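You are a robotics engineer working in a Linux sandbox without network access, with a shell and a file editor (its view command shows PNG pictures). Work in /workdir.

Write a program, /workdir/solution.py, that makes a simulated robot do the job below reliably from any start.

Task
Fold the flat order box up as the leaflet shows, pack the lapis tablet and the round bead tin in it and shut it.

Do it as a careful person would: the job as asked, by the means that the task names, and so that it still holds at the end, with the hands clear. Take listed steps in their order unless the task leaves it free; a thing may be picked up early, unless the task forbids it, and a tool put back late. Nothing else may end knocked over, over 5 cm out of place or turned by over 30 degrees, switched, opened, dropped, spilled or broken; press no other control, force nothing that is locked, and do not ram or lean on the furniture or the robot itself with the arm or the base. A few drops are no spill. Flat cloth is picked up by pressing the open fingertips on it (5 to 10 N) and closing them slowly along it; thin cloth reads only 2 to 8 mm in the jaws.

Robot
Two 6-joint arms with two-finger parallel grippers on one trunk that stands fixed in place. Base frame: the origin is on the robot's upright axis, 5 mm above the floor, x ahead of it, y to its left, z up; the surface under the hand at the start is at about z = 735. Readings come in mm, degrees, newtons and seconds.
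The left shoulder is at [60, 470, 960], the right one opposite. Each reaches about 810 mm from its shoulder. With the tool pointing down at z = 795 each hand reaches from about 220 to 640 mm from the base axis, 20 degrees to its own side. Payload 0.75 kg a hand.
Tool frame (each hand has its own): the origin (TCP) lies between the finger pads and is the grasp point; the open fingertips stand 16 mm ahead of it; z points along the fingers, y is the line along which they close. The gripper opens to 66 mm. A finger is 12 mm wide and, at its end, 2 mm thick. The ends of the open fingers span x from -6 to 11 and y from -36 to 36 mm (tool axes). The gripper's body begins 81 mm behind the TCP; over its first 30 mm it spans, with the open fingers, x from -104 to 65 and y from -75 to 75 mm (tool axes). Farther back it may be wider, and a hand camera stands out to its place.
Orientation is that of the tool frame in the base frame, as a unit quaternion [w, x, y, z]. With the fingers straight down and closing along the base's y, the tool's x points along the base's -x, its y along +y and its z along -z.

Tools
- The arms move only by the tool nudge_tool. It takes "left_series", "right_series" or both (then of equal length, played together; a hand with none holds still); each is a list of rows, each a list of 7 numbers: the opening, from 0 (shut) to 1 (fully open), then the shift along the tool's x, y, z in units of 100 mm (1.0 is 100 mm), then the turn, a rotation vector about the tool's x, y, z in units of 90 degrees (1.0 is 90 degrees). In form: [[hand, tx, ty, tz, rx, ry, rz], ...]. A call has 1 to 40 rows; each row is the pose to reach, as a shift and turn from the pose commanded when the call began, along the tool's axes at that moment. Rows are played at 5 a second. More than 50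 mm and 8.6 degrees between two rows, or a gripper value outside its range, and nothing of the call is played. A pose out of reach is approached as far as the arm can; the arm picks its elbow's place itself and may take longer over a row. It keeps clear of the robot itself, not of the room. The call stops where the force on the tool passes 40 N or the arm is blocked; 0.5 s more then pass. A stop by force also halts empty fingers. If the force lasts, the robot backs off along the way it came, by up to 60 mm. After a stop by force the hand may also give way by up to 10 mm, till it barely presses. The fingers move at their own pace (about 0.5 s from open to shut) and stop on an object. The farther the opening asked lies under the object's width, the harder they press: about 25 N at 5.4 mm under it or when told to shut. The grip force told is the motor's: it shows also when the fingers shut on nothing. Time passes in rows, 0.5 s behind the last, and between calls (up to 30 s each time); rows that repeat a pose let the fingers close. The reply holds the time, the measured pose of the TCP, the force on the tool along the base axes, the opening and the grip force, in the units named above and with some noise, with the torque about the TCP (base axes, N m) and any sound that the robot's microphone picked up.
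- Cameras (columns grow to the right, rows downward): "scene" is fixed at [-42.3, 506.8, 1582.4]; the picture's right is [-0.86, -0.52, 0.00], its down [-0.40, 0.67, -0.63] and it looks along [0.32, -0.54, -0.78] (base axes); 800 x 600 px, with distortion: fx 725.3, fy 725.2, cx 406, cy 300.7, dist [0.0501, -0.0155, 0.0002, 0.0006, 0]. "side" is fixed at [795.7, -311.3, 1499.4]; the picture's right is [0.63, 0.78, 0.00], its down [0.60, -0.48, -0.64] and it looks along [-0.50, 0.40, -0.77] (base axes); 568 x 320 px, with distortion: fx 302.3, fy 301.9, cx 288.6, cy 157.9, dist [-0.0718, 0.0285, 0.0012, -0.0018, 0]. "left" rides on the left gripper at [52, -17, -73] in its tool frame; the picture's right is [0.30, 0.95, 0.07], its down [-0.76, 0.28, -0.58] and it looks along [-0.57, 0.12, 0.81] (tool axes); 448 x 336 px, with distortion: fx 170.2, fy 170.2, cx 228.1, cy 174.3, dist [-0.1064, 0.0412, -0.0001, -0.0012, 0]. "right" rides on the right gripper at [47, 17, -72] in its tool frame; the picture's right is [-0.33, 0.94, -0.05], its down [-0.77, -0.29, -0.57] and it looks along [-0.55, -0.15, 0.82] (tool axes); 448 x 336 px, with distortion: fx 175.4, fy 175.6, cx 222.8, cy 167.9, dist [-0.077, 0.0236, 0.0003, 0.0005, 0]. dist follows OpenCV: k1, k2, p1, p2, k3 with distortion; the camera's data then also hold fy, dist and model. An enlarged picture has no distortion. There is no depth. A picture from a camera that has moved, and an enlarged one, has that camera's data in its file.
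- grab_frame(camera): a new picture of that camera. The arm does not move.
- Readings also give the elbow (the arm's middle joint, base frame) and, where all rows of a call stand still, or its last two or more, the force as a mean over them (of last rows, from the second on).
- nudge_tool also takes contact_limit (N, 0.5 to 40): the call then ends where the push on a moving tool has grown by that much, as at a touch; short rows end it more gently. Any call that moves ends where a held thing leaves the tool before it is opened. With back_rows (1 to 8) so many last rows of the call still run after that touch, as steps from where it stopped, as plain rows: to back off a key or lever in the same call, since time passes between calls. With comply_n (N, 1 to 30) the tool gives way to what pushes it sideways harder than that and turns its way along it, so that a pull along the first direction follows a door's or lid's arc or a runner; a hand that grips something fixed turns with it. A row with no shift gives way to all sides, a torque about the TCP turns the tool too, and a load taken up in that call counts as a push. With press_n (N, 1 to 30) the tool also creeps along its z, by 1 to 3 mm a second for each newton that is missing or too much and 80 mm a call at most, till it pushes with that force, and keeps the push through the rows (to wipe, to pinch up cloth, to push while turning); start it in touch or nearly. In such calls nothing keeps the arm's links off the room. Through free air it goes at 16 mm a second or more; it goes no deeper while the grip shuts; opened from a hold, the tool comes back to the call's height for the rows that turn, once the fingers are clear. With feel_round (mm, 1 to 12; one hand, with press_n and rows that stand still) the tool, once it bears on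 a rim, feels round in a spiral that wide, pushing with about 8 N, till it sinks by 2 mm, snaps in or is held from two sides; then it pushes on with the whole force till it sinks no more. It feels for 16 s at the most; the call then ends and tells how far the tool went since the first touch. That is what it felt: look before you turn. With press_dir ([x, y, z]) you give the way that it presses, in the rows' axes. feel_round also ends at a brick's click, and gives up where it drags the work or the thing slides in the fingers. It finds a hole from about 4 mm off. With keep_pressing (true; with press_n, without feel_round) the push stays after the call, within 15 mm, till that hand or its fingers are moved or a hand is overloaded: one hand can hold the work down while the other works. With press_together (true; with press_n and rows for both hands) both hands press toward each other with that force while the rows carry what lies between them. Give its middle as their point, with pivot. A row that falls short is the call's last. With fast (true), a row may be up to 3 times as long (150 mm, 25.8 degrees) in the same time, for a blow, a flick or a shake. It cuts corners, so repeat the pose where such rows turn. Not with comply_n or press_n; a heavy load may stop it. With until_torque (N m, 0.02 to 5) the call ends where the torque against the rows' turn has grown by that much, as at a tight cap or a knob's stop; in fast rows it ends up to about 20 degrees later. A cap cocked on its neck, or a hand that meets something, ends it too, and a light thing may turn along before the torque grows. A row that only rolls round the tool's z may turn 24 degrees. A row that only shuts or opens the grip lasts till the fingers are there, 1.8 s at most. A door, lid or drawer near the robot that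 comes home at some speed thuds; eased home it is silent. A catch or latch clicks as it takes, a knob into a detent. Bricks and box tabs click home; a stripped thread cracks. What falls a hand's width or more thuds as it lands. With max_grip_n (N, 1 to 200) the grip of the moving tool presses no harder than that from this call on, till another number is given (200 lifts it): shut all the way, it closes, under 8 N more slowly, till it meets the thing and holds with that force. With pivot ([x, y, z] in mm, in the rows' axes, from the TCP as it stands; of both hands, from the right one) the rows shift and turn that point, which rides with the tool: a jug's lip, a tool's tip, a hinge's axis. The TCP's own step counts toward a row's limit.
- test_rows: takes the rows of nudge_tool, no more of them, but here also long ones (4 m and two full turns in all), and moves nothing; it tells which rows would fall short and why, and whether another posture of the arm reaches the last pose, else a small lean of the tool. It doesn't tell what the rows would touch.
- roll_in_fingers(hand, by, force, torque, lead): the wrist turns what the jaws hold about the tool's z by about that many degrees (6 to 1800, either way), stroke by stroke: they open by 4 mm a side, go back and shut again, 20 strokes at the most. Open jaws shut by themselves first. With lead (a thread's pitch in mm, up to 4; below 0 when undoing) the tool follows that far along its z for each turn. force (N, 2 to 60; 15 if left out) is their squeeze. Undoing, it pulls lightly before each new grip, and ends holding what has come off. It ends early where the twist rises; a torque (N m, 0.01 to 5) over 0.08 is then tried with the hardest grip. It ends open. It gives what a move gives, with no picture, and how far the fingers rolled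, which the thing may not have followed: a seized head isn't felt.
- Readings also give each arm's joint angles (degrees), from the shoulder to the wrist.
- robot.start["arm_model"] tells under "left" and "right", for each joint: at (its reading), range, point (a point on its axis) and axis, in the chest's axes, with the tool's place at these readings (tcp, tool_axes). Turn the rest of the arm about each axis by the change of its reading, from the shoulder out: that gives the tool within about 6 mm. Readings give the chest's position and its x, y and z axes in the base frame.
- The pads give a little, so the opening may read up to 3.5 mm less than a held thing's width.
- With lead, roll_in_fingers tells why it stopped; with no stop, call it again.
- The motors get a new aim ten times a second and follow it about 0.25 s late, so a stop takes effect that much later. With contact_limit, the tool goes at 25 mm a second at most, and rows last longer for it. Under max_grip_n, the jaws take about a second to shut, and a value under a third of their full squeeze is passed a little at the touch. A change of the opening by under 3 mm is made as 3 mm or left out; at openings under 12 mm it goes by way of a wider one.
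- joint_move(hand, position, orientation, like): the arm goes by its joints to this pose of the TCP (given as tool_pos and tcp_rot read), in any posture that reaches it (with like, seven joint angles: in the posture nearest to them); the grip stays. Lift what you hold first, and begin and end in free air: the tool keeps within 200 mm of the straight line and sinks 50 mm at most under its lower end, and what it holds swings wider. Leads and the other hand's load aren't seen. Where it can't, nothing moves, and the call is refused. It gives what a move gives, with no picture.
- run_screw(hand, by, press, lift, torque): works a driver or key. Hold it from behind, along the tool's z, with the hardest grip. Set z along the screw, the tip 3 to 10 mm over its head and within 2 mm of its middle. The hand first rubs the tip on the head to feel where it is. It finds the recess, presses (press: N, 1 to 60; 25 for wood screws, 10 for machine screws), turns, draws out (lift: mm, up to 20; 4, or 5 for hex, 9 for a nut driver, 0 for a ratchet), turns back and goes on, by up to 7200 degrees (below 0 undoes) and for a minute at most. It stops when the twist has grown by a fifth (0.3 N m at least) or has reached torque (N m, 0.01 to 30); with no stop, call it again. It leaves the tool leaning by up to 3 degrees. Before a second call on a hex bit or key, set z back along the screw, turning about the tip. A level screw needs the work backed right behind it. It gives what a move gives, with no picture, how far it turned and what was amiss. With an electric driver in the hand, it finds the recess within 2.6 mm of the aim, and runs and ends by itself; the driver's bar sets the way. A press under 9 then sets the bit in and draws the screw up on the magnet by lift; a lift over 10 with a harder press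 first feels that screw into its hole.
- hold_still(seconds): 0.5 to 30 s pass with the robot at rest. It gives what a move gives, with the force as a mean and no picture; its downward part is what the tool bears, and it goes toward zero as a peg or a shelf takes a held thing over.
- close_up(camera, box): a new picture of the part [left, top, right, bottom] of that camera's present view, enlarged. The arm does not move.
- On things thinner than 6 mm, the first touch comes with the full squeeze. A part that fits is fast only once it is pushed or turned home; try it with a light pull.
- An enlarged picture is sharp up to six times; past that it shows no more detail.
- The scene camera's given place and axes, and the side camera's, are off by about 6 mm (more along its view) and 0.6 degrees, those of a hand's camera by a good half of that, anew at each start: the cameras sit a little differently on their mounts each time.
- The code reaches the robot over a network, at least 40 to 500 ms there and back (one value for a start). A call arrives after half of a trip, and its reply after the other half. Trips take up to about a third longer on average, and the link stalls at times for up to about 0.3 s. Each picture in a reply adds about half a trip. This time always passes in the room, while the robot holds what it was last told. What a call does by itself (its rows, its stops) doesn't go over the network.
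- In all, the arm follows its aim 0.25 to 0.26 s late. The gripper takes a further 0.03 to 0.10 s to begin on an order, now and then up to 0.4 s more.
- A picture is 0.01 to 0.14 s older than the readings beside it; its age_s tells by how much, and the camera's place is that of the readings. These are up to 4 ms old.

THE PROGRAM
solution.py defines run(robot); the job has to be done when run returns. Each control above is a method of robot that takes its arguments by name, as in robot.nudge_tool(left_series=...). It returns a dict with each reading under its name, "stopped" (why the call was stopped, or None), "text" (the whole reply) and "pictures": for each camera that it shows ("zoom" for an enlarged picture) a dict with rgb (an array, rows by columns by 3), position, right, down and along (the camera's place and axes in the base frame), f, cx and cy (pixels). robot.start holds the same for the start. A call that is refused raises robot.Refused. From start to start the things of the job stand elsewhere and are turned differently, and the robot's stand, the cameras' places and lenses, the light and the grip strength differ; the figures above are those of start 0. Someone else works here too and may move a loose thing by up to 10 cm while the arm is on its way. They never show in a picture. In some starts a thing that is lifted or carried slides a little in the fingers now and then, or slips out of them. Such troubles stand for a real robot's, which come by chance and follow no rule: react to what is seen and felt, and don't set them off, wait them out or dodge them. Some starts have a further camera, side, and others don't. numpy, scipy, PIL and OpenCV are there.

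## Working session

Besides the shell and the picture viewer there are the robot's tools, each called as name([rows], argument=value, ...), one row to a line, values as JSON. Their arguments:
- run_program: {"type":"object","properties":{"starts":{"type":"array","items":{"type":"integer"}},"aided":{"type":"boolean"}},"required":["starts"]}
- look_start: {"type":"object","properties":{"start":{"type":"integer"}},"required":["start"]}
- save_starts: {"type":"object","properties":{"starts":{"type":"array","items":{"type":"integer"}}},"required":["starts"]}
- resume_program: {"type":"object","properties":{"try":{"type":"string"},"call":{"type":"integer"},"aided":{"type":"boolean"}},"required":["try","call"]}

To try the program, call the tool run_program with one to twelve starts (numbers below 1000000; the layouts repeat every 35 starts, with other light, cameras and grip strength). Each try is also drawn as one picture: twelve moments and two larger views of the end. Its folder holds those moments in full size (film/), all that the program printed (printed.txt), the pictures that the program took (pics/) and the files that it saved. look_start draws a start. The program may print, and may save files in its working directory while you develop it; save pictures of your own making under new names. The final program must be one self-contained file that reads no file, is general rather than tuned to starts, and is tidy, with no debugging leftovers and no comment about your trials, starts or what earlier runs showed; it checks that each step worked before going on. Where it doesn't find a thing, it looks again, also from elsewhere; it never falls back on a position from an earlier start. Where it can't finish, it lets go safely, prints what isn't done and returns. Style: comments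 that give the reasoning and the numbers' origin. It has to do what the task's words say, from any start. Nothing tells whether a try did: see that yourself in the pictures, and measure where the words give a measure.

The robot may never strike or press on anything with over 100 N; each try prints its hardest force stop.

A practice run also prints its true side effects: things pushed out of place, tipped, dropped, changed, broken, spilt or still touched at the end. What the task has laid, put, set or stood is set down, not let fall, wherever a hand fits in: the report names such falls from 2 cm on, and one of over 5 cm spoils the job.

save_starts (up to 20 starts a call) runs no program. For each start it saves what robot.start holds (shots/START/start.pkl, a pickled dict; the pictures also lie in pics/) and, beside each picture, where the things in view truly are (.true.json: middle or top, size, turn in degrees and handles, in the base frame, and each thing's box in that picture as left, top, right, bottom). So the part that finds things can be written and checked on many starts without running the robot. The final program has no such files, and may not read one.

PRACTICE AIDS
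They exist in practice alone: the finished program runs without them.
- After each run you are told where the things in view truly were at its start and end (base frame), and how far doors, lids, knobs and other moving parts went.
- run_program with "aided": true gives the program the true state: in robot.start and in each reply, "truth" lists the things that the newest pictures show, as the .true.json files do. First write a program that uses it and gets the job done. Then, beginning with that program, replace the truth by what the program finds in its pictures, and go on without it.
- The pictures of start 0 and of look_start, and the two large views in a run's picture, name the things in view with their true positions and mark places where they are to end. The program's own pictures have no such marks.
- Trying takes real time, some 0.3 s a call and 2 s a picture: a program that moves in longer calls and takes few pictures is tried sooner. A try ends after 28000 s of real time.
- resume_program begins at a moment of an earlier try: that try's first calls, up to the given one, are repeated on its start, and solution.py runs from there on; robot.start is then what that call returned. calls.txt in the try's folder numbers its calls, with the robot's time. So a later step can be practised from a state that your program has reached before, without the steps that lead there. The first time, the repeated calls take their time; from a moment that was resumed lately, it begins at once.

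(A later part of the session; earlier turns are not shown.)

```bash
cd /workdir && cat src/60_work.py
```

```text
# ---------------------------------------------------------------- the leaflet's steps


class Work:
    """One step of the job. `home` is where the box best stands for it (x, y, turn), by the arms'
    reach; `result` the creases it changes, which may fall `short` by so many degrees; `footing`
    the points that need the table under them."""

    result, short, footing = {}, 8, []

    def __init__(self, bench):
        self.bench, self.left, self.right = bench, bench.left, bench.right
        self.arm, self.tries = self.right, 0

    def scenes(self, box):
        raise NotImplementedError

    def do(self):
        raise NotImplementedError

    def check(self, *arms):
        """Look, also with these arms' cameras, whether the step is done."""
        self.bench.look(*arms, folds={self.name: range(0, 111, 10)})
        angle, = self.bench.measure({self.name: np.arange(-3, 120, 1.5)}, *arms)
        return angle > self.result[self.name] - self.short


class Fold(Work):
    """Stand up a side, a wing or the flap: the left hand pins the card, a finger of the right one
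    rubs the edge up off the table, gets under it and pushes it over. Card keeps about 0.55 of a
    fold beyond the first 10 degrees, and 0.65 if it is held there for some seconds."""

    def __init__(self, bench, name, home, along, spots, peak, dwell, rest, brace=0):
        super().__init__(bench)
        self.name, self.home, self.result = name, home, {name: rest}
        self.along, self.peak, self.dwell = along, peak, dwell
        self.panel = panel = PANELS[name]
        self.length = (panel.outline @ panel.out[:2]).max() - panel.hinge @ panel.out
        self.footing = [self.point(self.length + 8, 0)[:2], spots[0]]
        self.scene = {self.right: [self.strokes(lean, tilt) for tilt in (15, 8) for lean in (27, 18, 10, 0)],
                      self.left: pins(self.left, spots, brace)}

    def point(self, out, up):
        return self.panel.hinge + self.along * abs(np.cross(Z, self.panel.out)) + out * self.panel.out + up * Z

    def strokes(self, lean, tilt):
        out, length = self.panel.out, self.length
        # Tilted outward, the outer finger's pad is a ramp for the card's edge.
        axes = about(np.cross(Z, out), tilt) @ slanted(self.right, lean, 0, 90 * out[1])

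        def step(x, z, push=0, down=0, grip=OPEN):
            return at(self.point(x, z + 4.85 * sin(lean)), axes, grip, np.sign(axes[:, 1] @ out), -push * out - down * Z)

        def arc(a, depth, push):
            """The fingertip `depth` below the edge of the panel at `a` degrees."""
            b = max(a, 70)
            return step(length * cos(a) + 1.5 * sin(a) - depth * cos(b), 1.5 + length * sin(a) - 1.5 * cos(a) - depth * sin(b),
                        push * sin(b), -push * cos(b), OPEN - a / 3)

        return dict(hover=[step(length + 7, 8)],
                    land=[step(length + 7, 3), step(length + 7, -1, 0, 4), step(length - 2, -1, 3, 4), step(length, 0, 26, 4)],
                    rub=[step(length * cos(a), length * sin(a), 26) for a in (9, 18, 27)],
                    leave=[step(length + 3, length * sin(20)), step(length + 10, 10)],
                    under=[step(length + 6, 1), step(length - 2, 1), step(length - 2, 1, 8), arc(20, 10, 8), arc(35, 13, 8)],
                    over=[arc(a, 12, 12) for a in np.linspace(50, self.peak, 7)],
                    back=[arc(a, 10, 0) for a in np.linspace(self.peak, self.peak / 2, 4)] + [step(length / 2, 65, 0, 0, 50)])

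    def scenes(self, box):
        return [self.scene]

    def do(self):
        def harder(stroke):
            return [step._replace(push=step.push * (1 + .15 * min(self.tries, 2))) for step in stroke]

        bench, arm, name = self.bench, self.arm, self.name
        way, pin = bench.ways(self.scene)
        bench.pin(self.left, pin)
        if self.panel.parent == "lid":
            bench.expect({"floor": bench.box.angles["back wall"], "lid": 0})
        bench.approach(arm, *way["hover"])
        if bench.box.angles[name] < 20:
            bench.go(arm, harder(way["land"] + way["rub"]), 21)
            bench.go(arm, way["leave"])
        bench.expect(self.result)
        bench.go(arm, way["under"], 30)
        bench.go(arm, harder(way["over"]), rest=5 * self.dwell)
        bench.go(arm, way["back"], 80)


class Ear(Work):
    """Turn an ear in. One finger sweeps it inside, the other follows from outside, and the jaws
    squeeze it back against its side, from where it springs to a right angle."""

    home, short = (415, 10, 0), 17

    def __init__(self, bench, k, end, squeeze):
        super().__init__(bench)
        self.name, self.k, self.squeeze = f"{SIDES[k]} {end} ear", k, squeeze
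        self.result = {self.name: 87}
        self.arm, self.holder = (self.left, self.right) if end == "front" else (self.right, self.left)
        self.pins = pins(self.holder, [(0, -self.arm.side * y) for y in (38, 15)])

    def strokes(self, side, lean, tilt):
        k, e = self.k, self.arm.side

        def step(a, z, grip, finger):
            hinge = SIDE_X + 24 * cos(side)
            return at([k * (hinge - 38 * sin(a)), e * (EAR_Y + 3 + 38 * cos(a)), z], slanted(self.arm, lean, k * tilt),
                      grip, finger * k * e)

        return dict(hover=[step(-25, 16, 45, 1)],
                    sweep=[step(a, 16, 45, 1) for a in range(0, 81, 20)],
                    change=[step(50, 16, 45, 1), step(20, 16, 45, 1), step(20, 60, 45, 1), step(10, 60, 20, -1), step(10, 30, 20, -1)],
                    follow=[step(a, 30, 38 * sin(a) + np.interp(a, (90, 130), (14, 2)), -1) for a in range(30, 136, 15)],
                    squeeze=[step(180, 30, self.squeeze, 1)],
                    back=[step(180, 30, 32, 1), step(180, 65, 32, 1)])

    def scenes(self, box):
        side = box.angles[SIDES[self.k] + " side"]
        return [{self.arm: [self.strokes(side, lean, tilt) for tilt in (4, 0) for lean in (20, 12, 28)], self.holder: self.pins}]

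    def do(self):
        bench, arm = self.bench, self.arm
        way, pin = bench.ways(*self.scenes(bench.box))
        bench.pin(self.holder, pin)
        hover, *strokes = way.values()
        bench.approach(arm, *hover)
        bench.expect(self.result)
        for stroke in strokes:
            bench.go(arm, stroke)


class Front(Work):
    """Raise the front wall, roll the inner wall over the ears and press its tabs into their slots."""

    name, home, footing = "front wall", Ear.home, [(45, 165)]
    result = {"front wall": 90, "wall top": 80, "inner wall": 100, **{f"{side} {part}": 90 for side in SIDES.values() for part in ("side", "front ear")}}

    def strokes(self):
        def step(y, z, lean, grip, finger, push=(0, 0)):
            return at([45, y, z], aim([0, -sin(lean), -cos(lean)], Y), grip, finger, [0, -push[0], -push[1]])

        def arc(a, r, grip=60, finger=1):
            return step(FRONT_Y + r * cos(a), 2 + r * sin(a), 45, grip, finger)

        def astride(y, z, lean, push=(0, 0)):
            return step(y, z, lean, (79 - y) / cos(lean), -1, push)

        return dict(
            hover=[arc(1, 114)], under=[arc(0, 86)],
            lift=[arc(20, 65), arc(50, 44), arc(75, 38), arc(90, 38)],
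            change=[arc(60, 40), arc(30, 60), arc(30, 125), arc(25, 100, 0, -1)],
            stand=[arc(a, 84, 0, -1) for a in (40, 60, 75)] + [astride(78, 88, 45, (3, 0))],
            roll=[astride(64, 86, 41, (4, 2)), astride(49, 78, 35, (3, 3)), astride(39, 66, 28, (0, 4)), astride(34, 52, 22, (0, 4))],
            down=[astride(34, 38, 12, (0, 4)), astride(34, 24, 0, (0, 5)), astride(35, 7, 0, (0, 4))],
            nip=[astride(56, 6, 0)], free=[step(96, 9, 0, OPEN, 1)],
            rise=[step(100, 36, 15, OPEN, 1), step(98, 38, 32, OPEN, 1)], beyond=[step(122, 26, 48, OPEN, 1)],
            again=[step(80, 38, 32, OPEN, 1), astride(38, 64, 30)],
            wipe=[astride(37, 41, 14, (0, 2)), astride(43, 29, 3, (0, 2)), astride(52, 21, 0)],
            pinch=[astride(63, 18, 0), step(73, 18, 0, 7, 0)],
            back=[step(96, 18, 0, OPEN, 1)])

    def scenes(self, box):
        way = self.strokes()
        presses = [dict(hover=[at([-90, 40, 75], axes, 0)], press=[at([-62, 70.5, 61], axes, 0), at([-62, 70.5, 52], axes, 0)])
                   for lean in (10, 15, 20) for tilt in (-12, -18) for axes in [slanted(self.right, lean, tilt)]]
        return [{self.left: [way]}, {self.right: [dict(hover=[side_pinch(self.right, box, 1, -25, 35)])]},
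                {self.right: presses, self.left: [dict(pinch=way["pinch"])]}]

    def do(self):
        bench, left, right = self.bench, self.left, self.right
        (way,), (hold,), (ridge, _) = map(bench.ways, self.scenes(bench.box))
        strokes = [("lift", 60, 0), ("change", 100, 0), ("stand", 60, 0), ("roll", 60, 0), ("down", 60, 0), ("nip", 20, 2),
                   ("free", 60, 2), ("rise", 80, 0), ("again", 80, 0), ("wipe", 50, 0), ("pinch", 15, 2)]
        angles = bench.box.angles
        if angles["front wall"] < 20:
            slip_under(bench, left, way, *hold["hover"], 20)
        else:
            hold_down(bench, right, *hold["hover"])
            rolled = angles["wall top"] + angles["inner wall"] > 70
            bench.approach(left, way["beyond" if rolled else "change"][-1])
            strokes = strokes[-3 if rolled else 2:]
        bench.expect({"front wall": 60})
        for stroke, speed, rest in strokes:
            bench.go(left, way[stroke], speed, rest)
        bench.grip(right, 30)
        bench.expect(self.result)
        bench.approach(right, *ridge["hover"])
        bench.go(right, ridge["press"], 50)
        for force in (25, 40, 50, 50, 55):
            bench.go(right, [ridge["press"][-1]._replace(push=-force * Z)], 40, 5)
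            if bench.arms.clicks:
                break
        bench.go(right, ridge["press"][::-1] + ridge["hover"])
        bench.park(right)
        bench.go(left, way["back"], rest=3)
        bench.park(left)

    def check(self, *arms):
        self.bench.look(*arms, folds={"front wall": range(0, 101, 10), "wall top": (0, 30, 55, 80), "inner wall": (0, 35, 70, 100)})
        return self.bench.arms.clicks and self.bench.box.angles["front wall"] > 75


def hold_down(bench, arm, pinch):
    """Hold the box by a side."""
    bench.approach(arm, pinch)
    bench.grip(arm, 0)
    bench.go(arm, [Step(pinch.pose, 0, -30 * Z)])


def slip_under(bench, arm, way, pinch, height):
    """Put a fingertip under a flat panel while the other hand raises the box by a side. That hand
    then goes on holding the box down."""
    other = bench.arms.other(arm)
    bench.approach(other, pinch)
    bench.grip(other, 0)
    bench.approach(arm, *way["hover"])
    held = Step(inv(bench.box.frame) @ other.goal, 0)
    bench.go(other, [above(held, height)])
    bench.go(arm, way["under"], 40)
    bench.go(other, [held, held._replace(push=-30 * Z)])


def behind(x, a, r, lean=45, grip=OPEN):
    """A step for the right hand's lower finger, on an arc about the back wall's crease."""
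    return at([x, BACK_Y - r * cos(a), 2 + r * sin(a)], aim([0, sin(lean), -cos(lean)], Y), grip, -1)


def rising(x, length):
    return [behind(x, a, length - depth, lean) for a, depth, lean in
            ((15, 14, 55), (30, 14, 60), (45, 20, 60), (60, 28, 58), (75, 32, 54), (90, 34, 50))]


class Back(Work):
    """Crease the back wall by raising it, then lay it down again: the wings and the flap can only
    be folded with the lid on the table."""

    name, home, footing = "back wall", (405, 112, 0), [(0, -300)]
    result, short = {"back wall": 9}, 6.5

    def scenes(self, box):
        def arc(*place):
            return behind(0, *place)

        way = dict(hover=[arc(.5, 243)], under=[arc(0, 218)], lift=rising(0, 230),
                   change=[arc(70, 200), arc(50, 208), arc(32, 220), arc(30, 290, 40), arc(45, 280, 30, 0),
                           arc(60, 262, 25, 0), arc(70, 245, 20, 0), arc(70, 200, 15, 0)],
                   lay=[arc(a, 170, 15, 0) for a in (60, 45, 30, 15, 1)], back=[arc(25, 170, 15, 0)])
        # Leaning less, the left hand would be in the lid's way.
        return [{self.right: [way]}, {self.left: [dict(hover=[side_pinch(self.left, box, k, -15, 37)]) for k in SIDES]}]

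    def do(self):
        bench, arm = self.bench, self.right
        (way,), (hold,) = map(bench.ways, self.scenes(bench.box))
        if bench.box.angles[self.name] < 20:
            slip_under(bench, arm, way, *hold["hover"], 38)
            bench.expect({self.name: 50})
            bench.go(arm, way["lift"], 100)
            bench.go(arm, way["change"], 150)
        else:
            hold_down(bench, self.left, *hold["hover"])
            bench.approach(arm, way["change"][-1])
        bench.go(arm, way["lay"], 80, 2)
        bench.go(arm, way["back"], 100)
        bench.grip(self.left, 30)
        bench.expect(self.result)

    def check(self, *arms):
        return super().check(*arms) and self.bench.box.angles[self.name] < 20


class Shut(Work):
    """Close the lid. Nothing latches it: it stays down by the wings, which spring out against the
    sides. So both hands squeeze them in while they pass the sides' edges, at about 40 degrees."""

    name, home = "lid", (400, 115, 15)

    def scenes(self, box):
        def on_lid(a, x, depth, along=97):
            return [x, BACK_Y + along * sin(a) + depth * cos(a), WALL + CARD / 2 + along * cos(a) - depth * sin(a)]

        def astride(a, wing, out=0, along=97):
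            """One fingertip on the lid, the other on the near wing's face, 29 mm from its crease."""
            x, depth = WING_X + 29 * cos(wing) + 1.5 * sin(wing), 29 * sin(wing) - 1.5 * cos(wing)
            axes = about([0, sin(a), cos(a)], -np.degrees(np.arcsin((depth + 2) / OPEN)))
            return at(on_lid(a, -x - out, depth, along), axes @ slanted(self.right, max(20, 45 - a)), OPEN, 1)

        def on_wing(a, x):
            return at(on_lid(a, x, 31), about([0, 1, -1], 28) @ slanted(self.left, 45), 0)

        def before(x, y, z, lean=35, push=0):
            return at([x, y, z], slanted(self.left, lean), 0, 0, -push * Z)

        around = [before(20, 100, 70, 40), before(118, 90, 80, 45)]
        return [{self.right: [dict(hover=[behind(-55, 2, 205)], under=[behind(-55, 2, 178)], lift=rising(-55, 191),
                                   lean=[astride(3, 0, 24, 112), astride(20, 15), astride(42, 15)],
                                   ready=[astride(29, 15)], squeeze=[astride(29, wing) for wing in (50, 70, 85, 97)],
                                   enter=[astride(a, 97) for a in (41, 53)], free=[astride(53, 97, 15), astride(53, 10)],
                                   poise=[astride(66, 45)], tuck=[astride(a, 45) for a in (76, 81)],
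                                   press=[astride(90, 45)], back=[astride(a, 45) for a in (80, 60)])]},
                {self.left: [dict(hover=[before(0, 73, 63)], press=[before(0, 73, 54), before(0, 73, 54, push=25)],
                                  change=[before(0, 73, 54), *around, on_wing(42, 120)],
                                  ready=[on_wing(29, 120)], squeeze=[on_wing(29, x) for x in (107, 94, 84, 77)],
                                  enter=[on_wing(a, 77) for a in (41, 53)], free=[on_wing(53, 92), on_wing(53, 125)],
                                  away=around[::-1], horn=[before(20, 74, 64), before(20, 64, 57)],
                                  back=[before(20, 80, 64), around[0]])]}]

    def squeeze(self, push, guide):
        """Bring the lid down to where the sides hold the wings; says whether both went in."""
        bench, left, right = self.bench, self.left, self.right

        def both(stroke, *forces):
            bench.together({arm: [step._replace(push=-arm.side * force * X) for step, force in zip(way[stroke][-len(forces):], forces)]
                            for arm, way in ((left, guide), (right, push))}, 35)

        force = 18
        both("ready", 0)
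        both("squeeze", 2, 8, 14, force)
        for _ in range(3):
            wide = bench.box.frame[:3, 0] @ (left.tip - left.goal - right.tip + right.goal)[:3, 3]
            if wide > 3:
                force = min(force + wide / 2, 30)
                both("squeeze", force)
        both("enter", force, force)
        both("free", 0, 0)
        bench.expect({"back wall": 87, "lid": 56, "near wing": 88, "far wing": 88})
        return bench.measure({"near wing": (40, 88), "far wing": (40, 88)}, left, right) == [88, 88]

    def do(self):
        bench, left, right = self.bench, self.left, self.right
        (push,), (guide,) = map(bench.ways, self.scenes(bench.box))
        if bench.box.angles["lid"] < 62:
            bench.pin(left, guide)
            bench.approach(right, *push["hover"])
            bench.expect({"back wall": 55, "lid": 30})
            for stroke, speed in (("under", 40), ("lift", 90), ("lean", 85)):
                bench.go(right, push[stroke], speed)
            bench.go(left, guide["change"], 100)
            if not any(self.squeeze(push, guide) for _ in range(4)):
                raise Trouble("the wings do not go in")
            bench.go(left, guide["away"], 90)
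        else:
            bench.approach(right, push["back"][-1])
            bench.approach(left, guide["away"][-1])
        bench.go(right, push["poise"], 40)
        bench.go(left, guide["horn"])
        bench.go(right, push["tuck"], 40)
        bench.go(left, guide["back"])
        bench.go(right, push["press"], 30, 25)
        bench.go(right, push["back"])
        bench.know(bench.box.folded({"back wall": 90, "lid": 90, "flap": 90}))

    def check(self):
        back, lid = self.bench.sort_out({"back wall": range(6, 91, 7), "lid": range(0, 91, 5)}, self.left, self.right)
        return back > 80 and back + lid > 170


class Pack(Work):
    """Lay an item on the floor of the box, where the box will be shut."""

    home = Shut.home

    def __init__(self, bench, name, x, turns):
        super().__init__(bench)
        self.name, self.seats = name, [pose([x, -5, CARD], rz(turn)) for turn in turns]

    def scenes(self, box):
        return Shut(self.bench).scenes(box)

    def do(self):
        self.bench.carry(self.name, [self.bench.box.frame @ seat for seat in self.seats])
        return True
```

```bash
cd /workdir && cat src/70_job.py; cat src/dev2.py; cat pl.py
```

```text
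# ---------------------------------------------------------------- the job

ROOMY, ENOUGH = 12, 3       # mm to spare: asked of a new place, and of one where the box already is


def leaflet(bench):
    """The steps in the leaflet's order. Each crease is overbent so that it springs back to where
    it is needed: sides, ears and flap to about square, the wings only half way."""
    return [Fold(bench, "far side", None, -20, [(-15, -10)], 138, 9, 84),
            Fold(bench, "near side", Ear.home, -20, [(15, -10)], 138, 9, 84, -9),
            Ear(bench, -1, "back", 10), Ear(bench, 1, "back", 10),
            Ear(bench, -1, "front", 14), Ear(bench, 1, "front", 14),
            Front(bench), Back(bench),
            Fold(bench, "far wing", Back.home, -205, [(-30, -190), (-30, -175)], 100, 0, 52),
            Fold(bench, "near wing", Back.home, -205, [(30, -190), (30, -175)], 100, 0, 52),
            Fold(bench, "flap", Back.home, 0, [(0, -150)], 143, 5, 86),
            Pack(bench, "tablet", -28, (90, -90)), Pack(bench, "tin", 36, (0, 180)), Shut(bench)]


class Job:
    """Takes the box through the leaflet's steps, each at a place where the hands have room for it."""

    def __init__(self, bench):
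        self.bench, self.todo, self.places = bench, leaflet(bench), {}

    def room_for(self, work, box, least):
        """Room to spare for a step with the box there, and the choices of ways; None if it is
        no more than `least`."""
        room = self.bench.room
        feet = apply(box.frame, [[x, y, 0] for x, y in [*product((-60, 60), (-60, 60)), *work.footing]])
        margin, choices = min(room.footing(feet).min(), room.from_leaflet(box.edges()).min()), []
        for scene in work.scenes(box) if margin > least else []:
            choices.append(self.bench.choose(box, scene, least))
            if not choices[-1]:
                return None
        return (min([margin] + [choice.margin for choice in choices]), choices) if choices else None

    def place_for(self, work, box):
        """The place nearest to its home where a step has room, and to which the box can be brought."""
        turn = heading(box.frame[:, 0])
        home = np.array(work.home or [*box.frame[:2, 3], turn])
        shifts = np.array(list(product(range(-135, 136, 15), range(-400, 401, 20), range(-30, 31, 10) if work.home else [0])))
        clear = min(5, self.bench.room.from_leaflet(box.edges()).min() - 5)
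        least, best = -6, None
        for x, y, turn in home + shifts[np.argsort(norm(shifts * [1, 1, 2.5], axis=1))[:700]]:
            there = box.put(pose([x, y, box.frame[2, 3]], rz(turn)))
            found = self.room_for(work, there, least)
            if found and self.bench.room.from_leaflet(box.swept(there.frame)).min() > clear:
                least, best = found[0] + 1, there
                if least > ROOMY:
                    break
        if not best:
            raise Trouble(f"there is no room on the table for the {work.name}")
        return best

    def plan(self):
        """Give each step its place. Tells how far each cell of the table is from all that is used."""
        box, used = self.bench.box, False
        for work in self.todo:
            before = box
            if not self.room_for(work, box, ROOMY if work.home else ENOUGH):
                box = self.place_for(work, box)
            self.places[work] = box.frame
            hands = np.vstack([body for choice in self.room_for(work, box, -6)[1] for body in choice.bodies])
            low = hands[hands[:, 2] - hands[:, 3] < box.frame[2, 3] + 22, :3]
            used = used | TABLE.hull(before.swept(box.frame)) | TABLE.hull(np.vstack([box.edges(), low]))
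            box = box.folded(work.result)
        return TABLE.distance(used)

    def clear_away(self, name, spare):
        """If an item lies where the box will be worked on, put it aside."""
        bench, room = self.bench, self.bench.room
        item = bench.items[name] or bench.seek(name)
        radius = norm(item.size[:2] / 2 - item.size[3]) + item.size[3]
        if lookup(spare, TABLE.index(item.frame[:3, 3])) > radius + 25:
            return
        merit = np.min([spare, room.to_edge + 25, room.to_leaflet - 20, bench.from_items(TABLE.xy, name)], 0)
        merit = np.minimum(merit, radius + 35) - norm(TABLE.xy - [400, 320], axis=-1) / 25
        for xy in TABLE.xy[::3, ::3].reshape(-1, 2)[np.argsort(-merit[::3, ::3], axis=None)[:200]]:
            places = [pose([*xy, room.table], rz(turn)) for turn in (0, 30, -30, 60, -60, 90, -90)]
            if bench.arms.margin(bench.left, [Step(places[0] @ pose(3 * Z, aim(-Z, Y)), OPEN)]) > ROOMY:
                return bench.carry(name, places)
        raise Trouble(f"there is no room to put the {name} aside")

    def bring(self, work):
        """Move the box, if the step has no room where it is."""
        bench = self.bench
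        first = bench.box.frame
        for _ in range(6):
            if self.room_for(work, bench.box, ENOUGH) or norm(between(bench.box.frame, self.places[work])) < 6:
                break
            (bench.shift if work.home else bench.slide)(self.places[work])
        if not work.home and norm(between(first, bench.box.frame)) > 60:
            bench.calibration.lies.append(bench.box.frame)
            if bench.calibrate():
                bench.adopt_calibration()

    def let_go(self):
        bench = self.bench
        for arm in bench.arms.both:
            if 0 < arm.width < 20 and arm.grip < arm.width - 1:
                bench.grip(arm, 30)
        bench.park(*sorted(bench.arms.both, key=lambda arm: arm.push.any()))
        bench.know(bench.box.folded({"floor": 0}))

    def finish(self, work):
        for _ in range(4):
            try:
                self.bring(work)
                done = work.do()
            except Trouble as trouble:
                print(f"{work.name}: {trouble}")
                done = False
            self.let_go()
            if done:
                return
        raise Trouble(f"the {work.name} does not come right")

    def do(self):
        self.bench.survey()
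        spare = self.plan()
        for name in reversed(ITEMS):
            self.clear_away(name, spare)
        self.bench.park(self.bench.left)
        while self.todo:
            self.finish(self.todo[0])
            self.todo.pop(0)


def run(robot):
    job = Job(Bench(robot))
    try:
        job.do()
    except (Trouble, robot.Refused) as trouble:
        print(f"Stopped: {trouble}. Not done: {', '.join(work.name for work in job.todo)}.")
        with suppress(Trouble, robot.Refused):
            job.let_go()
import sys,traceback,io,zlib,base64,time
LONG={n.replace('right','near').replace('left','far').replace('lid wing','wing').replace('lid flap','flap'):k for n,k in SHORT.items()}
TRUE={'tablet':'lapis tablet','tin':'round bead tin'}
G=globals(); CFG=dict(fix=1,film=(),until=None,state=None,tries=3,extra=None)
class Pk(pickle.Pickler):
    def persistent_id(s,o):
        if isinstance(o,Spy): return 'robot'
        if getattr(o,'__name__','')=='g': return 'none'
        if isinstance(o,type) and G.get(o.__name__) is o: return o.__name__
        if isinstance(o,np.ndarray) and o.ndim==3 and o.shape[0]>20 and o.shape[2]==3: return 'none'
def dumps(o): f=io.BytesIO(); Pk(f).dump(o); return zlib.compress(f.getvalue())
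def loads(b,robot=None):
    u=pickle.Unpickler(io.BytesIO(zlib.decompress(b))); u.persistent_load=lambda k:robot if k=='robot' else G.get(k); return u.load()
def I(v): return np.round(v).astype(int)
class Dev:
    def __init__(s,robot):
        s.r=r=Spy(robot); s.rec=[]; s.C=np.eye(4); s.aided='truth' in robot.start or CFG['state']; s.old={}; s.errs=[]
        dv=Eyes.develop
        def develop(e,name,p): v=dv(e,name,p); v.n=r.n; v.k=sum(len(e['pics']) for e in r.log[1:]); s.views.append(v); return v
        Eyes.develop=develop; s.views=[]
        if CFG['state']:
            b,places,s.C,r.T,r.n,r.cams=loads(base64.b64decode(CFG['state']),r); b.__dict__={k:v for k,v in b.__dict__.items() if v is not None}; j=Job(b); j.todo=j.todo[-len(places):]; j.places=dict(zip(j.todo,places))
        else: j=Job(Bench(r)); r.cams=cams_of(r.start)
        s.j=j; s.b=b=j.bench
        def wrap_(o,name,after,before=None):
            f=getattr(o,name)
            def g(*a,**k):
                k0=len(s.views); prior=b.box
                if before: before(*a)
                try: res=f(*a,**k)
                except Trouble as e:
                    if name!='look' or not(s.aided and CFG['fix']): s.rec.append(dumps((name,(),s.views[k0:],prior,None,dict(r.T),r.seen,s.C))) if name=='look' else 0; raise
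                    print('LOOK FAILED'); res=None
                if name in('look','measure','spot_near'): s.rec.append(dumps((name,[x for x in a if not isinstance(x,Arm)],s.views[k0:],prior,s.truth() if s.aided else None,dict(r.T),r.seen,s.C)))
                out=after(res,*a)
                if name!='survey': del s.views[k0:]
                return res if out is None else out
            setattr(o,name,g)
        def look(res,*a):
            if not s.aided: return
            t=s.truth(); e=between(t.frame,b.box.frame)[[0,1,5]]; s.errs.append(max(norm(e[:2]),abs(e[2])*2))
            if s.errs[-1]>5:
                print(r.n,'look err',e)
                if CFG['fix'] and s.errs[-1]>7: b.know(b.box.put(t.frame))
        def measure(res,name,*a):
            if not s.aided: print(f' {name}={res:.0f}'); return
            t=s.truth().angles[name]; s.note+=f' m{res:.0f}/{t:.0f}'
            if abs(res-t)>8 and CFG['fix']: b.know(b.box.folded({name:t})); return t
        def spot(res,name,*a):
            if s.aided and TRUE[name] in r.T: t=r.T[TRUE[name]]; s.note+=f" {name[:3]}{I(res.frame[:2,3]-apply(s.C,t['centre'])[:2])}"+(f"{wrap(2*(heading(res.frame[:,0])-t['yaw']))/2:.0f}" if name=='tablet' else '') if res else f' no {name}'
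        def adopt(res):
            if s.aided: T=r.frame(b.room.table); s.C=b.box.frame@inv(T); s.note+=f" cal{I(between(T,b.box.frame)[[0,1,5]])}z{b.room.table-r.T['B']['foot_top_z'][0]:.0f}"
        def cal(res): C=b.calibration; s.note+=f" {res}"+''.join(str(min(9,int(abs(C.misses(x)).max())))+('f' if x.lie is None else '') for x in C.sightings)
        def chart(res,views): s.rec.append(dumps(('chart',(),views,b.box,None,dict(r.T),r.seen,s.C)))
        def moved(res,frame): s.note+=f' to{I(b.box.frame[:2,3])}{heading(b.box.frame[:,0]):.0f}'
        def stroke(res,strokes,*a):
            if r.n>CFG.get('stop',1e9): raise KeyboardInterrupt
            if j.todo[0].name in CFG['film']: r.seen=set(); r.zoom(apply(b.box.frame,CFG.get('focus',(0,0,30))),CFG.get('size',380),CFG.get('cam','scene')); r.grab_frame(camera='side' if 'side' in r.cams else 'left'); t=s.truth(); print(' ',r.n,s.changes(),I(between(b.box.frame,t.frame)[[0,1,5]]),*[f"|{a.name[0]}{(inv(t.frame)@a.tip@pose([0,CFG.get('finger',0)*a.width/2,0]))[:3,3].round(CFG.get('dec',0))} e{I(b.box.frame[:3,:3].T@(a.tip-a.goal)[:3,3])} w{a.width:.0f} F{I(a.force)}" for a in strokes])
        def fresh(*a): r.seen=set()
        s.note=''
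        wrap_(b,'look',look,fresh); wrap_(b,'measure',measure); wrap_(b,'spot',spot); wrap_(b,'spot_near',lambda *a:None); wrap_(b,'adopt_calibration',adopt,fresh); wrap_(b,'calibrate',cal); wrap_(b,'chart',chart)
        wrap_(b,'slide',moved); wrap_(b,'shift',moved); wrap_(b,'together',stroke); wrap_(b,'rake',lambda *a:setattr(s,'note',s.note+' rake'))
        if CFG.get('split'):
            tg=b.together
            def g(st,speed=60,rest=0):
                n=max(map(len,st.values())); k=CFG['split']
                for i in range(0,n,k): tg({a:x[i:i+k] for a,x in st.items()},speed,rest*(i+k>=n))
            b.together=g
        wrap_(b,'survey',lambda res:s.line('survey'))
        def save(w):
            if s.note: s.line('-')
            if w.name==CFG['until']: raise KeyboardInterrupt
            b.arms.call('hold_still',seconds=.5)
            open(f"st_{w.name.replace(' ','_')}_{r.n}.b64",'wb').write(base64.b64encode(dumps((b,[j.places[x] for x in j.todo],s.C,r.T,r.n,r.cams))))
        wrap_(j,'finish',lambda *a:None,save)
        for w in j.todo: wrap_(w,'do',lambda res,w=w:s.line(LONG.get(w.name,w.name)+('' if res else ' FAILED')))
    def truth(s): return Box(s.C@s.r.frame(s.b.room.table),{'floor':0,**{n:s.r.T[k]['now'] for n,k in LONG.items()}})
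    def changes(s):
        if not s.aided: return ''
        a={k:s.r.T[k]['now'] for k in LONG.values()}; o=' '.join(f'{k}{v:.0f}' for k,v in a.items() if abs(v-s.old.get(k,0))>CFG.get('eps',2.5)); s.old.update({k:v for k,v in a.items() if abs(v-s.old.get(k,0))>CFG.get('eps',2.5)}); return o
    def line(s,t): print(s.r.n,t+':',s.changes(),s.note,f'e{max(s.errs):.0f}' if s.errs and max(s.errs)>2.5 else ''); s.note=''; s.errs=[]
def run(robot):
    d=Dev(robot); j=d.j
    try:
        if CFG['extra']: CFG['extra'](d,j,d.b)
        elif CFG['state']:
            while j.todo: j.finish(j.todo[0]); j.todo.pop(0)
        else: j.do()
    except KeyboardInterrupt: pass
    except Trouble as e: d.line('TROUBLE '+str(e))
    except Exception: d.line('EXC'); print(*[l for l in traceback.format_exc().split('\n') if '^^' not in l and 'res=f' not in l and 'in g' not in l][-7:],sep='\n')
    finally: print('end',round(d.r.t),'s cpu',round(time.process_time())); d.r.save(); pickle.dump((d.rec,sum(len(e['pics']) for e in d.r.log[1:])),open('rec.pkl','wb'))
# offline: room from start pictures, plan, and kinematic rehearsal of the whole job
import glob,pickle,sys,time,traceback
import geo,fake
exec(''.join(open(f).read() for f in sorted(glob.glob('src/[1-9]*.py')))+open('src/devhand.py').read())
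np.set_printoptions(precision=0,suppress=True,linewidth=200)
SAG[:]=0;PLAY[:]=0;PLAY_PER_NM[:]=0
def one(s):
    out=[]; t0=time.time()
    f=fake.Fake(s); f.G=globals(); f.arms={h:Arm(h,f.start) for h in('left','right')}
    cur=['']; fake.print=globals()['print']=lambda *a:out.append('!'+cur[0]+':'+' '.join(map(str,a))[:40])
    j=Job(Bench(f)); b=j.bench; T=geo.truth(s); c,R,th=geo.frame(T); B=pose(c-1.5*Z,R); b.know(Box(B)); b.room.table=B[2,3]
    views=list(b.eyes.first.values()); good=[]
    for v in views:
        k,_=fit_camera(v,lambda r:box_outline(v,b.box,r),(24,16,8,4,2) if v.camera.arm else (8,4,2))
        if k>70: v.camera.balance(v,b.box); good.append(v)
    b.room.chart(good,b.box)
    for n,k in(('tablet','lapis tablet'),('tin','round bead tin')):
        it=b.spot(n,good); t=T[k]; out.append(f"{n[:3]}{norm(it.frame[:2,3]-t['centre'][:2]):.0f}" if it else 'none')
        b.items[n]=Item(n,pose([*t['centre'][:2],B[2,3]],rz(t['yaw'] if n=='tablet' else 0)),ITEMS[n])
    b.look=lambda *a:None
    def meas(n,e,*a): b.know(b.box.folded({n:e})); return e
    b.measure=meas
    def near(n,p):
        if not b.items[n]: b.items[n]=Item(n,pose([*p[:2],B[2,3]],rz(heading(b.left.tip[:,1])+90 if n=='tablet' else 0)),ITEMS[n])
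        b.items[n].frame[:2,3]=p[:2]
        return b.items[n]
    rk=b.rake; b.rake=lambda i:(out.append('rake%d'%len(out)),rk(i)); b.spot_near=near; dl=b.deliver; b.deliver=lambda t,p,w:dl(t,p,w-14)
    b.calibration.sight_blank=lambda v:1; b.eyes.whole=lambda n:0; b.calibration.agrees=lambda:False
    im=np.dstack([(b.room.to_edge>0)*90]*3).astype(np.uint8); im[b.room.to_leaflet<0]=255; im[TABLE.paint(b.box.faces())]=(60,140,200)
    try:
        for arm in sorted(b.arms.both,key=lambda a:a.side*a.tip[1,3]):
            b.arms.lift(arm,200)
            for st in b.lookouts(arm): b.arms.cross(arm,st,100)
        cur[0]='cal'; b.calibrate(); cur[0]='plan'
        spare=j.plan(); last=B; box=b.box; out.append('%.0fs'%(time.time()-t0))
        for w in j.todo:
            F=j.places[w]; m=j.room_for(w,box.put(F),-6)[0]; box=box.folded(w.result)
            if F is not last or m<12: out.append(f"{''.join(x[0] for x in w.name.split()) if ' ' in w.name else w.name}({F[0,3]:.0f},{F[1,3]:.0f},{heading(F[:,0]):.0f})m{m:.0f}")
            last=F
        im[abs(spare)<4]=(0,0,255)
        for n in ITEMS: cur[0]=n; j.clear_away(n,spare); cv2.circle(im,tuple(TABLE.index(b.items[n].frame[:3,3]).astype(int).tolist()),8 if n=='tablet' else 5,(255,0,0),-1)
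        b.park(b.left)
        if len(sys.argv)>2:
            for w in j.todo: cur[0]=w.name; j.finish(w)
    except Trouble as e: out.append(f'TROUBLE {cur[0]} {e}')
    except Exception: out.append(traceback.format_exc()[-600:])
    o=[]; [o.append(x) for x in out if x=="none" or x[:22] not in [y[:22] for y in o]]
    im=im.transpose(1,0,2)[::-1,::-1][10:160,20:270].copy(); cv2.putText(im,str(s),(3,15),0,.5,(0,255,255),2)
    return f'{s}: '+' '.join(o),im
if __name__=='__main__':
    import multiprocessing as mp
    S=list(eval(sys.argv[1])); res=mp.Pool().map(one,S,1)
    for t,_ in res: sys.stdout.write(t+'\n')
    ims=[i for _,i in res]; ims+=[ims[0]*0]*(-len(ims)%5); cv2.imwrite('tmp/m.jpg',np.vstack([np.hstack(ims[i:i+5]) for i in range(0,len(ims),5)]))
```

```bash
cd /workdir && cat src/50_bench.py
```

```text
# ---------------------------------------------------------------- the bench

# Work is told in the box's frame. A way to do a hand's part of it is a dict of named strokes, each
# a list of steps; the hand comes down from above to the one named hover. A scene gives the ways that
# each of the hands working at one time has to choose from.
Choice = namedtuple("Choice", "margin ways bodies")
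CARRY_HEIGHT = WALL + 18


def at(point, axes, grip, finger=0, push=(0, 0, 0)):
    """A step for the middle between the fingertips, or for the finger on that side of it."""
    return Step(pose(point, axes) @ pose([0, -finger * grip / 2, 0]), grip, np.array(push, float))


def above(step, by):
    return Step(raised(step.pose, by), step.grip)


def placed(frame, step):
    return Step(frame @ step.pose, step.grip, frame[:3, :3] @ step.push)


def pins(arm, spots, brace=0):
    """Ways to pin the card to the table with the shut fingers. The soft joints pass on a good half
    of a push, so this gives the 25 N that keep the box from skidding."""
    return [dict(hover=[at([x, y, 32], axes, 0)], press=[at([x, y, 4], axes, 0), at([x, y, 4], axes, 0, 0, (brace, 0, -42))])
            for x, y in spots for roll, lean, turn in product((0, 45, -45, 90, -90), (36, 45, 26), (0, 25))
            for axes in [slanted(arm, lean, 0, turn * arm.side) @ rz(roll)]]


def side_pinch(arm, box, k, y, lean):
    a = box.angles[SIDES[k] + " side"]
    return at([k * (SIDE_X + 24 * cos(a)), y, CARD / 2 + 24 * sin(a)], slanted(arm, lean), 30)


class Bench:
    """The robot at its table, with what it knows of the things on it."""

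    def __init__(self, robot):
        self.room = Room()
        self.arms = Mover(robot, self.room)
        self.left, self.right = self.arms.both
        self.eyes = Eyes(robot, self.arms.both)
        self.calibration = Calibration([self.eyes.cameras[arm.name] for arm in self.arms.both])
        self.box = Box(pose([400, 0, self.room.table]))
        self.items = {}

    def know(self, box):
        self.box, self.arms.card = box, box.edges()

    # ------------------------------------------------------------ moving about the box

    def choose(self, box, scene, least=-6):
        """The ways with the most room for this scene, the first among equals; None if none has
        more than `least`."""
        card, rated = box.edges(), []
        for arm, ways in scene.items():
            rated.append([])
            for way in ways:
                margin, bodies = AMPLE, []
                for step in sum(way.values(), [above(step, 80 - step.pose[2, 3]) for step in way.get("hover", [])]):
                    spare, body = self.room.margin(arm, placed(box.frame, step), card)
                    margin = min(margin, spare)
                    bodies.append(body)
                    if margin <= least:
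                        break
                else:
                    rated[-1].append((margin, way, np.vstack(bodies)))
            if not rated[-1]:
                return None
        best = None
        for pair in product(*[sorted(options, key=lambda option: -option[0]) for options in rated]):
            margins, ways, bodies = zip(*pair)
            if min(margins) > least:
                margin = min(*margins, hands_margin(*bodies) if len(pair) > 1 else AMPLE)
                if margin > least:
                    least, best = margin, Choice(margin, ways, bodies)
        return best

    def ways(self, scene):
        choice = self.choose(self.box, scene)
        if not choice:
            raise Trouble("the hands have no room")
        return choice.ways

    def headroom(self):
        return max(self.arms.card[:, 2].max(initial=0) - self.room.table, 20) + 22

    def together(self, strokes, speed=60, rest=0):
        paths = {arm: [placed(self.box.frame, step) for step in stroke] for arm, stroke in strokes.items()}
        if not self.arms.move(paths, speed, False, rest):
            raise Trouble("a hand was stopped")

    def go(self, arm, stroke, speed=60, rest=0):
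        self.together({arm: stroke}, speed, rest)

    def grip(self, arm, opening):
        self.arms.move({arm: Step(arm.goal, opening)}, free=False, rest=3)

    def approach(self, arm, step):
        """Bring a hand above a step, see that the box is still where it was, and come down."""
        self.arms.cross(arm, placed(self.box.frame, step), self.headroom())
        aimed = self.box.frame @ step.pose
        self.look(arm)
        if norm(between(aimed, self.box.frame @ step.pose)[:3]) > 15:
            raise Trouble("the box has moved")
        if not self.arms.move({arm: placed(self.box.frame, step)}, 140):
            raise Trouble(f"the {arm.name} hand met something")
        self.arms.settle(arm)

    def pin(self, arm, way):
        self.approach(arm, *way["hover"])
        self.go(arm, way["press"], 45)

    def park(self, *arms):
        for arm in arms:
            self.arms.cross(arm, at([320, arm.side * 340, self.room.table + 160], slanted(arm, 15), OPEN), self.headroom())
            if not arm.in_step:
                self.arms.swing(arm, raised(arm.goal, 10))

    # ------------------------------------------------------------ looking

    def look(self, *arms, folds=()):
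        """Follow the box in new pictures, with a choice of {crease: angles} for folds that are in
        doubt. If it is not near where it was, search the table."""
        shapes = self.box.variants({name: (min(folds[name]), max(folds[name])) for name in folds})
        views = self.eyes.close_ups(padded(np.vstack([box.edges() for box in shapes + [self.box]]), 30), arms)
        box = recognise(views, self.box, folds)
        if misfit(views, box) > .02:
            views = [self.eyes.whole(name) for name in self.eyes.cameras]
            found = sorted((found for view in views for found in find_box(view, self.box)), key=lambda found: -found[0])
            boxes = [recognise(views, guess, folds) for _, guess in found[:3]] + [box]
            box = boxes[likeness(views, boxes, TABLE).argmax()]
            if misfit(views, box) > .06:
                raise Trouble("the box is not to be seen")
        self.know(box)

    def measure(self, folds, *arms):
        """See which of these angles the creases have, enlarged."""
        views = self.eyes.close_ups(padded(self.box.moving(folds), 20), arms)
        self.know(fit_folds(views, self.box, folds))
        return [self.box.angles[name] for name in folds]

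    def expect(self, angles):
        self.know(self.box.folded(angles))

    def lookouts(self, arm):
        """Steps from which a hand's camera has the table in view, in postures that differ much."""
        return [at([x, arm.side * y, self.room.table + z], slanted(arm, lean, tilt, arm.side * turn), OPEN)
                for x, y, z, lean, tilt, turn in ((380, 330, 242, 10, 0, 0), (330, 200, 262, 0, 15, 60), (330, 350, 162, 30, -15, 20))]

    def survey(self):
        """Find the blank, the arms' errors, the table and the leaflet."""
        for arm in self.arms.both:
            self.arms.lift(arm, 200)
            self.arms.swing(arm, raised(arm.goal, 10))
        for _ in range(3):
            views = []
            for arm in sorted(self.arms.both, key=lambda arm: arm.side * arm.tip[1, 3]):
                for step in self.lookouts(arm):
                    self.arms.cross(arm, step, 100)
                    views.append(self.eyes.whole(arm.name))
                any(map(self.calibration.sight_fingers, views[-3:]))
            fixed = [self.eyes.whole(name) for name in self.eyes.fixed]
            self.calibration.lies.append(self.find_blank(views + fixed).frame)
            for view in filter(self.calibration.sight_blank, views):
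                view.camera.balance(view, Box(self.calibration.lies[-1]))
            self.chart(views + fixed)
            if self.calibrate():
                return self.chart(views + fixed)
        raise Trouble("the flat box is not to be found")

    def find_blank(self, views):
        """Of the likeliest places in all views, the one where most of its outline fits."""
        def fitting(found):
            _, blank, view = found
            count, _ = fit_camera(view, lambda reach: box_outline(view, blank, reach))
            view.pose = view.camera.true_pose(view)
            return count

        found = sorted(((*found, view) for view in views for found in find_box(view, self.box)), key=lambda found: -found[0])
        return max(found[:6], key=fitting)[1]

    def adopt_calibration(self):
        self.know(Box(self.calibration.lies[-1]))
        self.room.table = self.box.frame[2, 3]
        for view in self.eyes.close_ups(padded(self.box.edges(), 40), ()):
            count, _ = fit_camera(view, lambda reach: box_outline(view, self.box, reach), (40, 20, 8, 4, 2), (8, 1))
            if count > 70:
                view.camera.mount = view.pose @ inv(view.told) @ view.camera.told
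                view.camera.balance(view, self.box)

    def chart(self, views):
        self.adopt_calibration()
        for view in views:
            view.pose = view.camera.true_pose(view)
        self.room.chart(views, self.box)
        for name in ITEMS:
            self.spot(name, views)

    def calibrate(self):
        """Sight the blank from near by, in postures like those of the work."""
        x, y, z = self.box.frame[:3, 3]
        for arm in self.arms.both:
            near = np.array([np.clip(x, 340, 420), arm.side * max(arm.side * y, -40), z])
            for ahead, out, up, lean, tilt in ((-80, 110, 60, 10, 0), (-60, 100, 100, 25, 30), (0, 30, 80, 40, 0),
                                               (90, 110, 60, 25, 0), (60, 100, 90, 20, -35)):
                step = max((at(near + [ahead + shift, arm.side * out, up], slanted(arm, lean, tilt), OPEN)
                            for shift in (0, -40, 40, -80)), key=lambda step: self.arms.margin(arm, [step]))
                if self.arms.margin(arm, [step]) > 10:
                    self.arms.cross(arm, step, 50)
                    self.calibration.sight_blank(self.eyes.whole(arm.name))
            self.park(arm)
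        return self.calibration.agrees()

    def from_items(self, points, but):
        """How far these points are from any item but this one."""
        return np.min([np.full(points.shape[:-1], 999)] + [
            beyond(item.size, (points[..., :2] - item.frame[:2, 3]) @ item.frame[:2, :2])
            for item in self.items.values() if item and item.name != but], 0)

    def spot(self, name, views, area=Grid((150, -450), (750, 550), 2.5)):
        """Look for an item on the table, away from the other one."""
        allowed = (self.room.footing(area.xy) > 15) & (lookup(self.room.to_leaflet, TABLE.index(area.xy)) > 10)
        allowed &= self.from_items(area.xy, name) > 15
        self.items[name] = find_item(views, name, area, self.box, allowed)
        return self.items[name]

    def spot_near(self, name, place):
        return self.spot(name, self.eyes.close_ups(padded(place, 90), [self.left]), Grid(place - 80, place + 80, 1.5))

    def seek(self, name):
        """Look for an item all over the table, from one place after the other."""
        views = []
        for step in self.lookouts(self.left):
            self.arms.cross(self.left, step, self.headroom())
            views += [self.eyes.whole(camera) for camera in self.eyes.cameras]
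            if self.spot(name, views):
                return self.items[name]
        raise Trouble(f"the {name} is not to be found")

    # ------------------------------------------------------------ carrying

    def grasp(self, item, places):
        """The left hand's best way to take an item across its width and set it down at one of these
        places: the room to spare, the item's frame, the hand's pose in that frame, and the place."""
        def spare(T):
            return self.arms.margin(self.left, [Step(raised(T, up), OPEN) for up in (0, 70)])

        ways = []
        for lean in (0, 12, -12, 25, -25):      # more would catch on the box's walls
            hand = pose(Z * (3 + 5 * sin(abs(lean))), ry(lean) @ aim(-Z, Y))
            place = max(places, key=lambda place: spare(place @ hand))
            for frame in alike(item):
                beside = self.from_items(apply(frame, [OPEN / 2 * Y, -OPEN / 2 * Y]), item.name).min()
                ways.append((min(spare(frame @ hand), spare(place @ hand), beside), frame, hand, place))
        return max(ways, key=lambda way: way[0])

    def carry(self, name, places):
        """Take an item to one of these places, and see that it lies there."""
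        arm, arms = self.left, self.arms
        for _ in range(8):
            item = self.items[name] or self.seek(name)
            spare, planned, hand, place = self.grasp(item, places)
            if spare < 2:
                self.rake(item)
                continue
            arms.cross(arm, Step(planned @ hand, OPEN), CARRY_HEIGHT)
            item = self.spot_near(name, planned[:3, 3])
            if not item:
                continue
            frame = min(alike(item), key=lambda frame: norm(between(planned, frame)))
            if norm(between(planned, frame)) > 12:
                continue
            self.items[name] = None
            if self.deliver(Step(frame @ hand, OPEN), Step(place @ hand, item.size[1] - 14), item.size[1]):
                item = self.spot_near(name, place[:3, 3])
                if item and norm((item.frame - place)[:2, 3]) < 15:
                    return
        raise Trouble(f"the {name} keeps getting away")

    def deliver(self, take, put, width):
        """Grip at one step and let go at the other; says whether the hand kept hold on the way."""
        arm, arms = self.left, self.arms
        arms.move({arm: above(take, 24)}, 140)
        arms.settle(arm)
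        arms.move({arm: take}, 40, False)
        self.grip(arm, put.grip)
        arms.lift(arm, 15)
        try:
            if arm.width > width - 9:
                arms.cross(arm, put, CARRY_HEIGHT)
        except Trouble:
            put = take._replace(grip=put.grip)
        held = arm.width > width - 9
        if held:
            arms.move({arm: [above(put, arm.goal[2, 3] - put.pose[2, 3]), above(put, 10)]}, 140)
            arms.move({arm: put._replace(push=-3 * Z)}, 30, False, 1)
            self.grip(arm, min(OPEN, arm.width + 14))
        arms.lift(arm, 80)
        return held

    def rake(self, item):
        """Push an item that lies too far out toward the left shoulder, with two fingertips."""
        place, strokes = item.frame[:3, 3], []
        for turn, lean, arm, roll in product((0, -40, 40), (0, 12, 24, 36, 46), self.arms.both, (1, -1)):
            way = rz(turn + heading(self.left.shoulder - place)) @ X
            axes = about(np.cross(Z, arm.shoulder - place), lean) @ aim(-Z, roll * np.cross(Z, way))
            rear = abs(way @ item.frame[:3, :2]) @ (item.size[:2] / 2 - item.size[3]) + item.size[3]
            rear -= 14 * min(0, axes[:, 2] @ way)       # fingers that lean over it touch it sooner
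            strokes.append((arm, [at(place + (by - rear) * way + 9 * Z, axes, 24) for by in (-14, 75)], 75 * way))
        arm, stroke, shift = max(strokes, key=lambda way: self.arms.margin(way[0], way[1] + [above(way[1][0], 50)]))
        self.arms.cross(arm, stroke[0], self.headroom())
        self.arms.move({arm: stroke}, 60, False)
        self.park(arm)
        self.spot_near(item.name, place + shift)

    def slide(self, frame):
        """Wipe the flat blank part of the way to a new place, under two fingertips."""
        shift = (frame - self.box.frame)[:3, 3]
        shift *= min(1.1, 130 / norm(shift))
        # Pressed on the line through its middle, it does not turn. A hand that pushes away from
        # its shoulder wedges itself against the table, so pulling counts for more.
        spots = [np.clip([0, -50, 4] + ahead * unit(shift) @ self.box.frame[:3, :3], (-25, -200, 4), (25, 150, 4))
                 for ahead in (0, 50, 110, 200)]
        ways = [(arm, placed(self.box.frame, at(spot, slanted(arm, lean), 60)))
                for spot in spots for lean in (15, 30) for arm in self.arms.both]
        arm, step = max(ways, key=lambda way: self.arms.margin(way[0], [way[1], placed(pose(shift), way[1])])
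                        - 10 * max(0, unit(shift) @ unit(self.box.frame[:3, 3] - way[0].shoulder)))
        self.approach(arm, above(placed(inv(self.box.frame), step), 5))
        self.arms.move({arm: [step] * 6 + [placed(pose(shift), step)]}, 40, False, press_n=5,
                       press_dir=(-step.pose[2, :3]).tolist())
        arm.in_step = False
        self.know(self.box.put(pose(.9 * shift) @ self.box.frame))
        self.park(arm)
        self.look(arm)

    def shift(self, frame):
        """Carry the box by a raised side, to a new place or as far that way as a hand reaches."""
        pinches = [(arm, side_pinch(arm, self.box, k, y, lean)) for y in (0, -30, 30) for lean in (15, 30, 5)
                   for k in SIDES if self.box.angles[SIDES[k] + " side"] > 55 for arm in self.arms.both]
        for part in (1, .7, .4):
            goal = self.box.frame @ small(between(self.box.frame, frame) * part)
            margins = [self.arms.margin(arm, [placed(T, step) for T in (self.box.frame, goal) for step in (pinch, above(pinch, 50))])
                       for arm, pinch in pinches]
            if max(margins) > 4:
                break
        arm, pinch = pinches[np.argmax(margins)]
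        self.approach(arm, pinch)
        self.grip(arm, 0)
        self.know(self.box.put(goal))
        self.go(arm, [pinch._replace(grip=0)], 80)
        self.grip(arm, pinch.grip)
        self.park(arm)
        self.look(arm)
```

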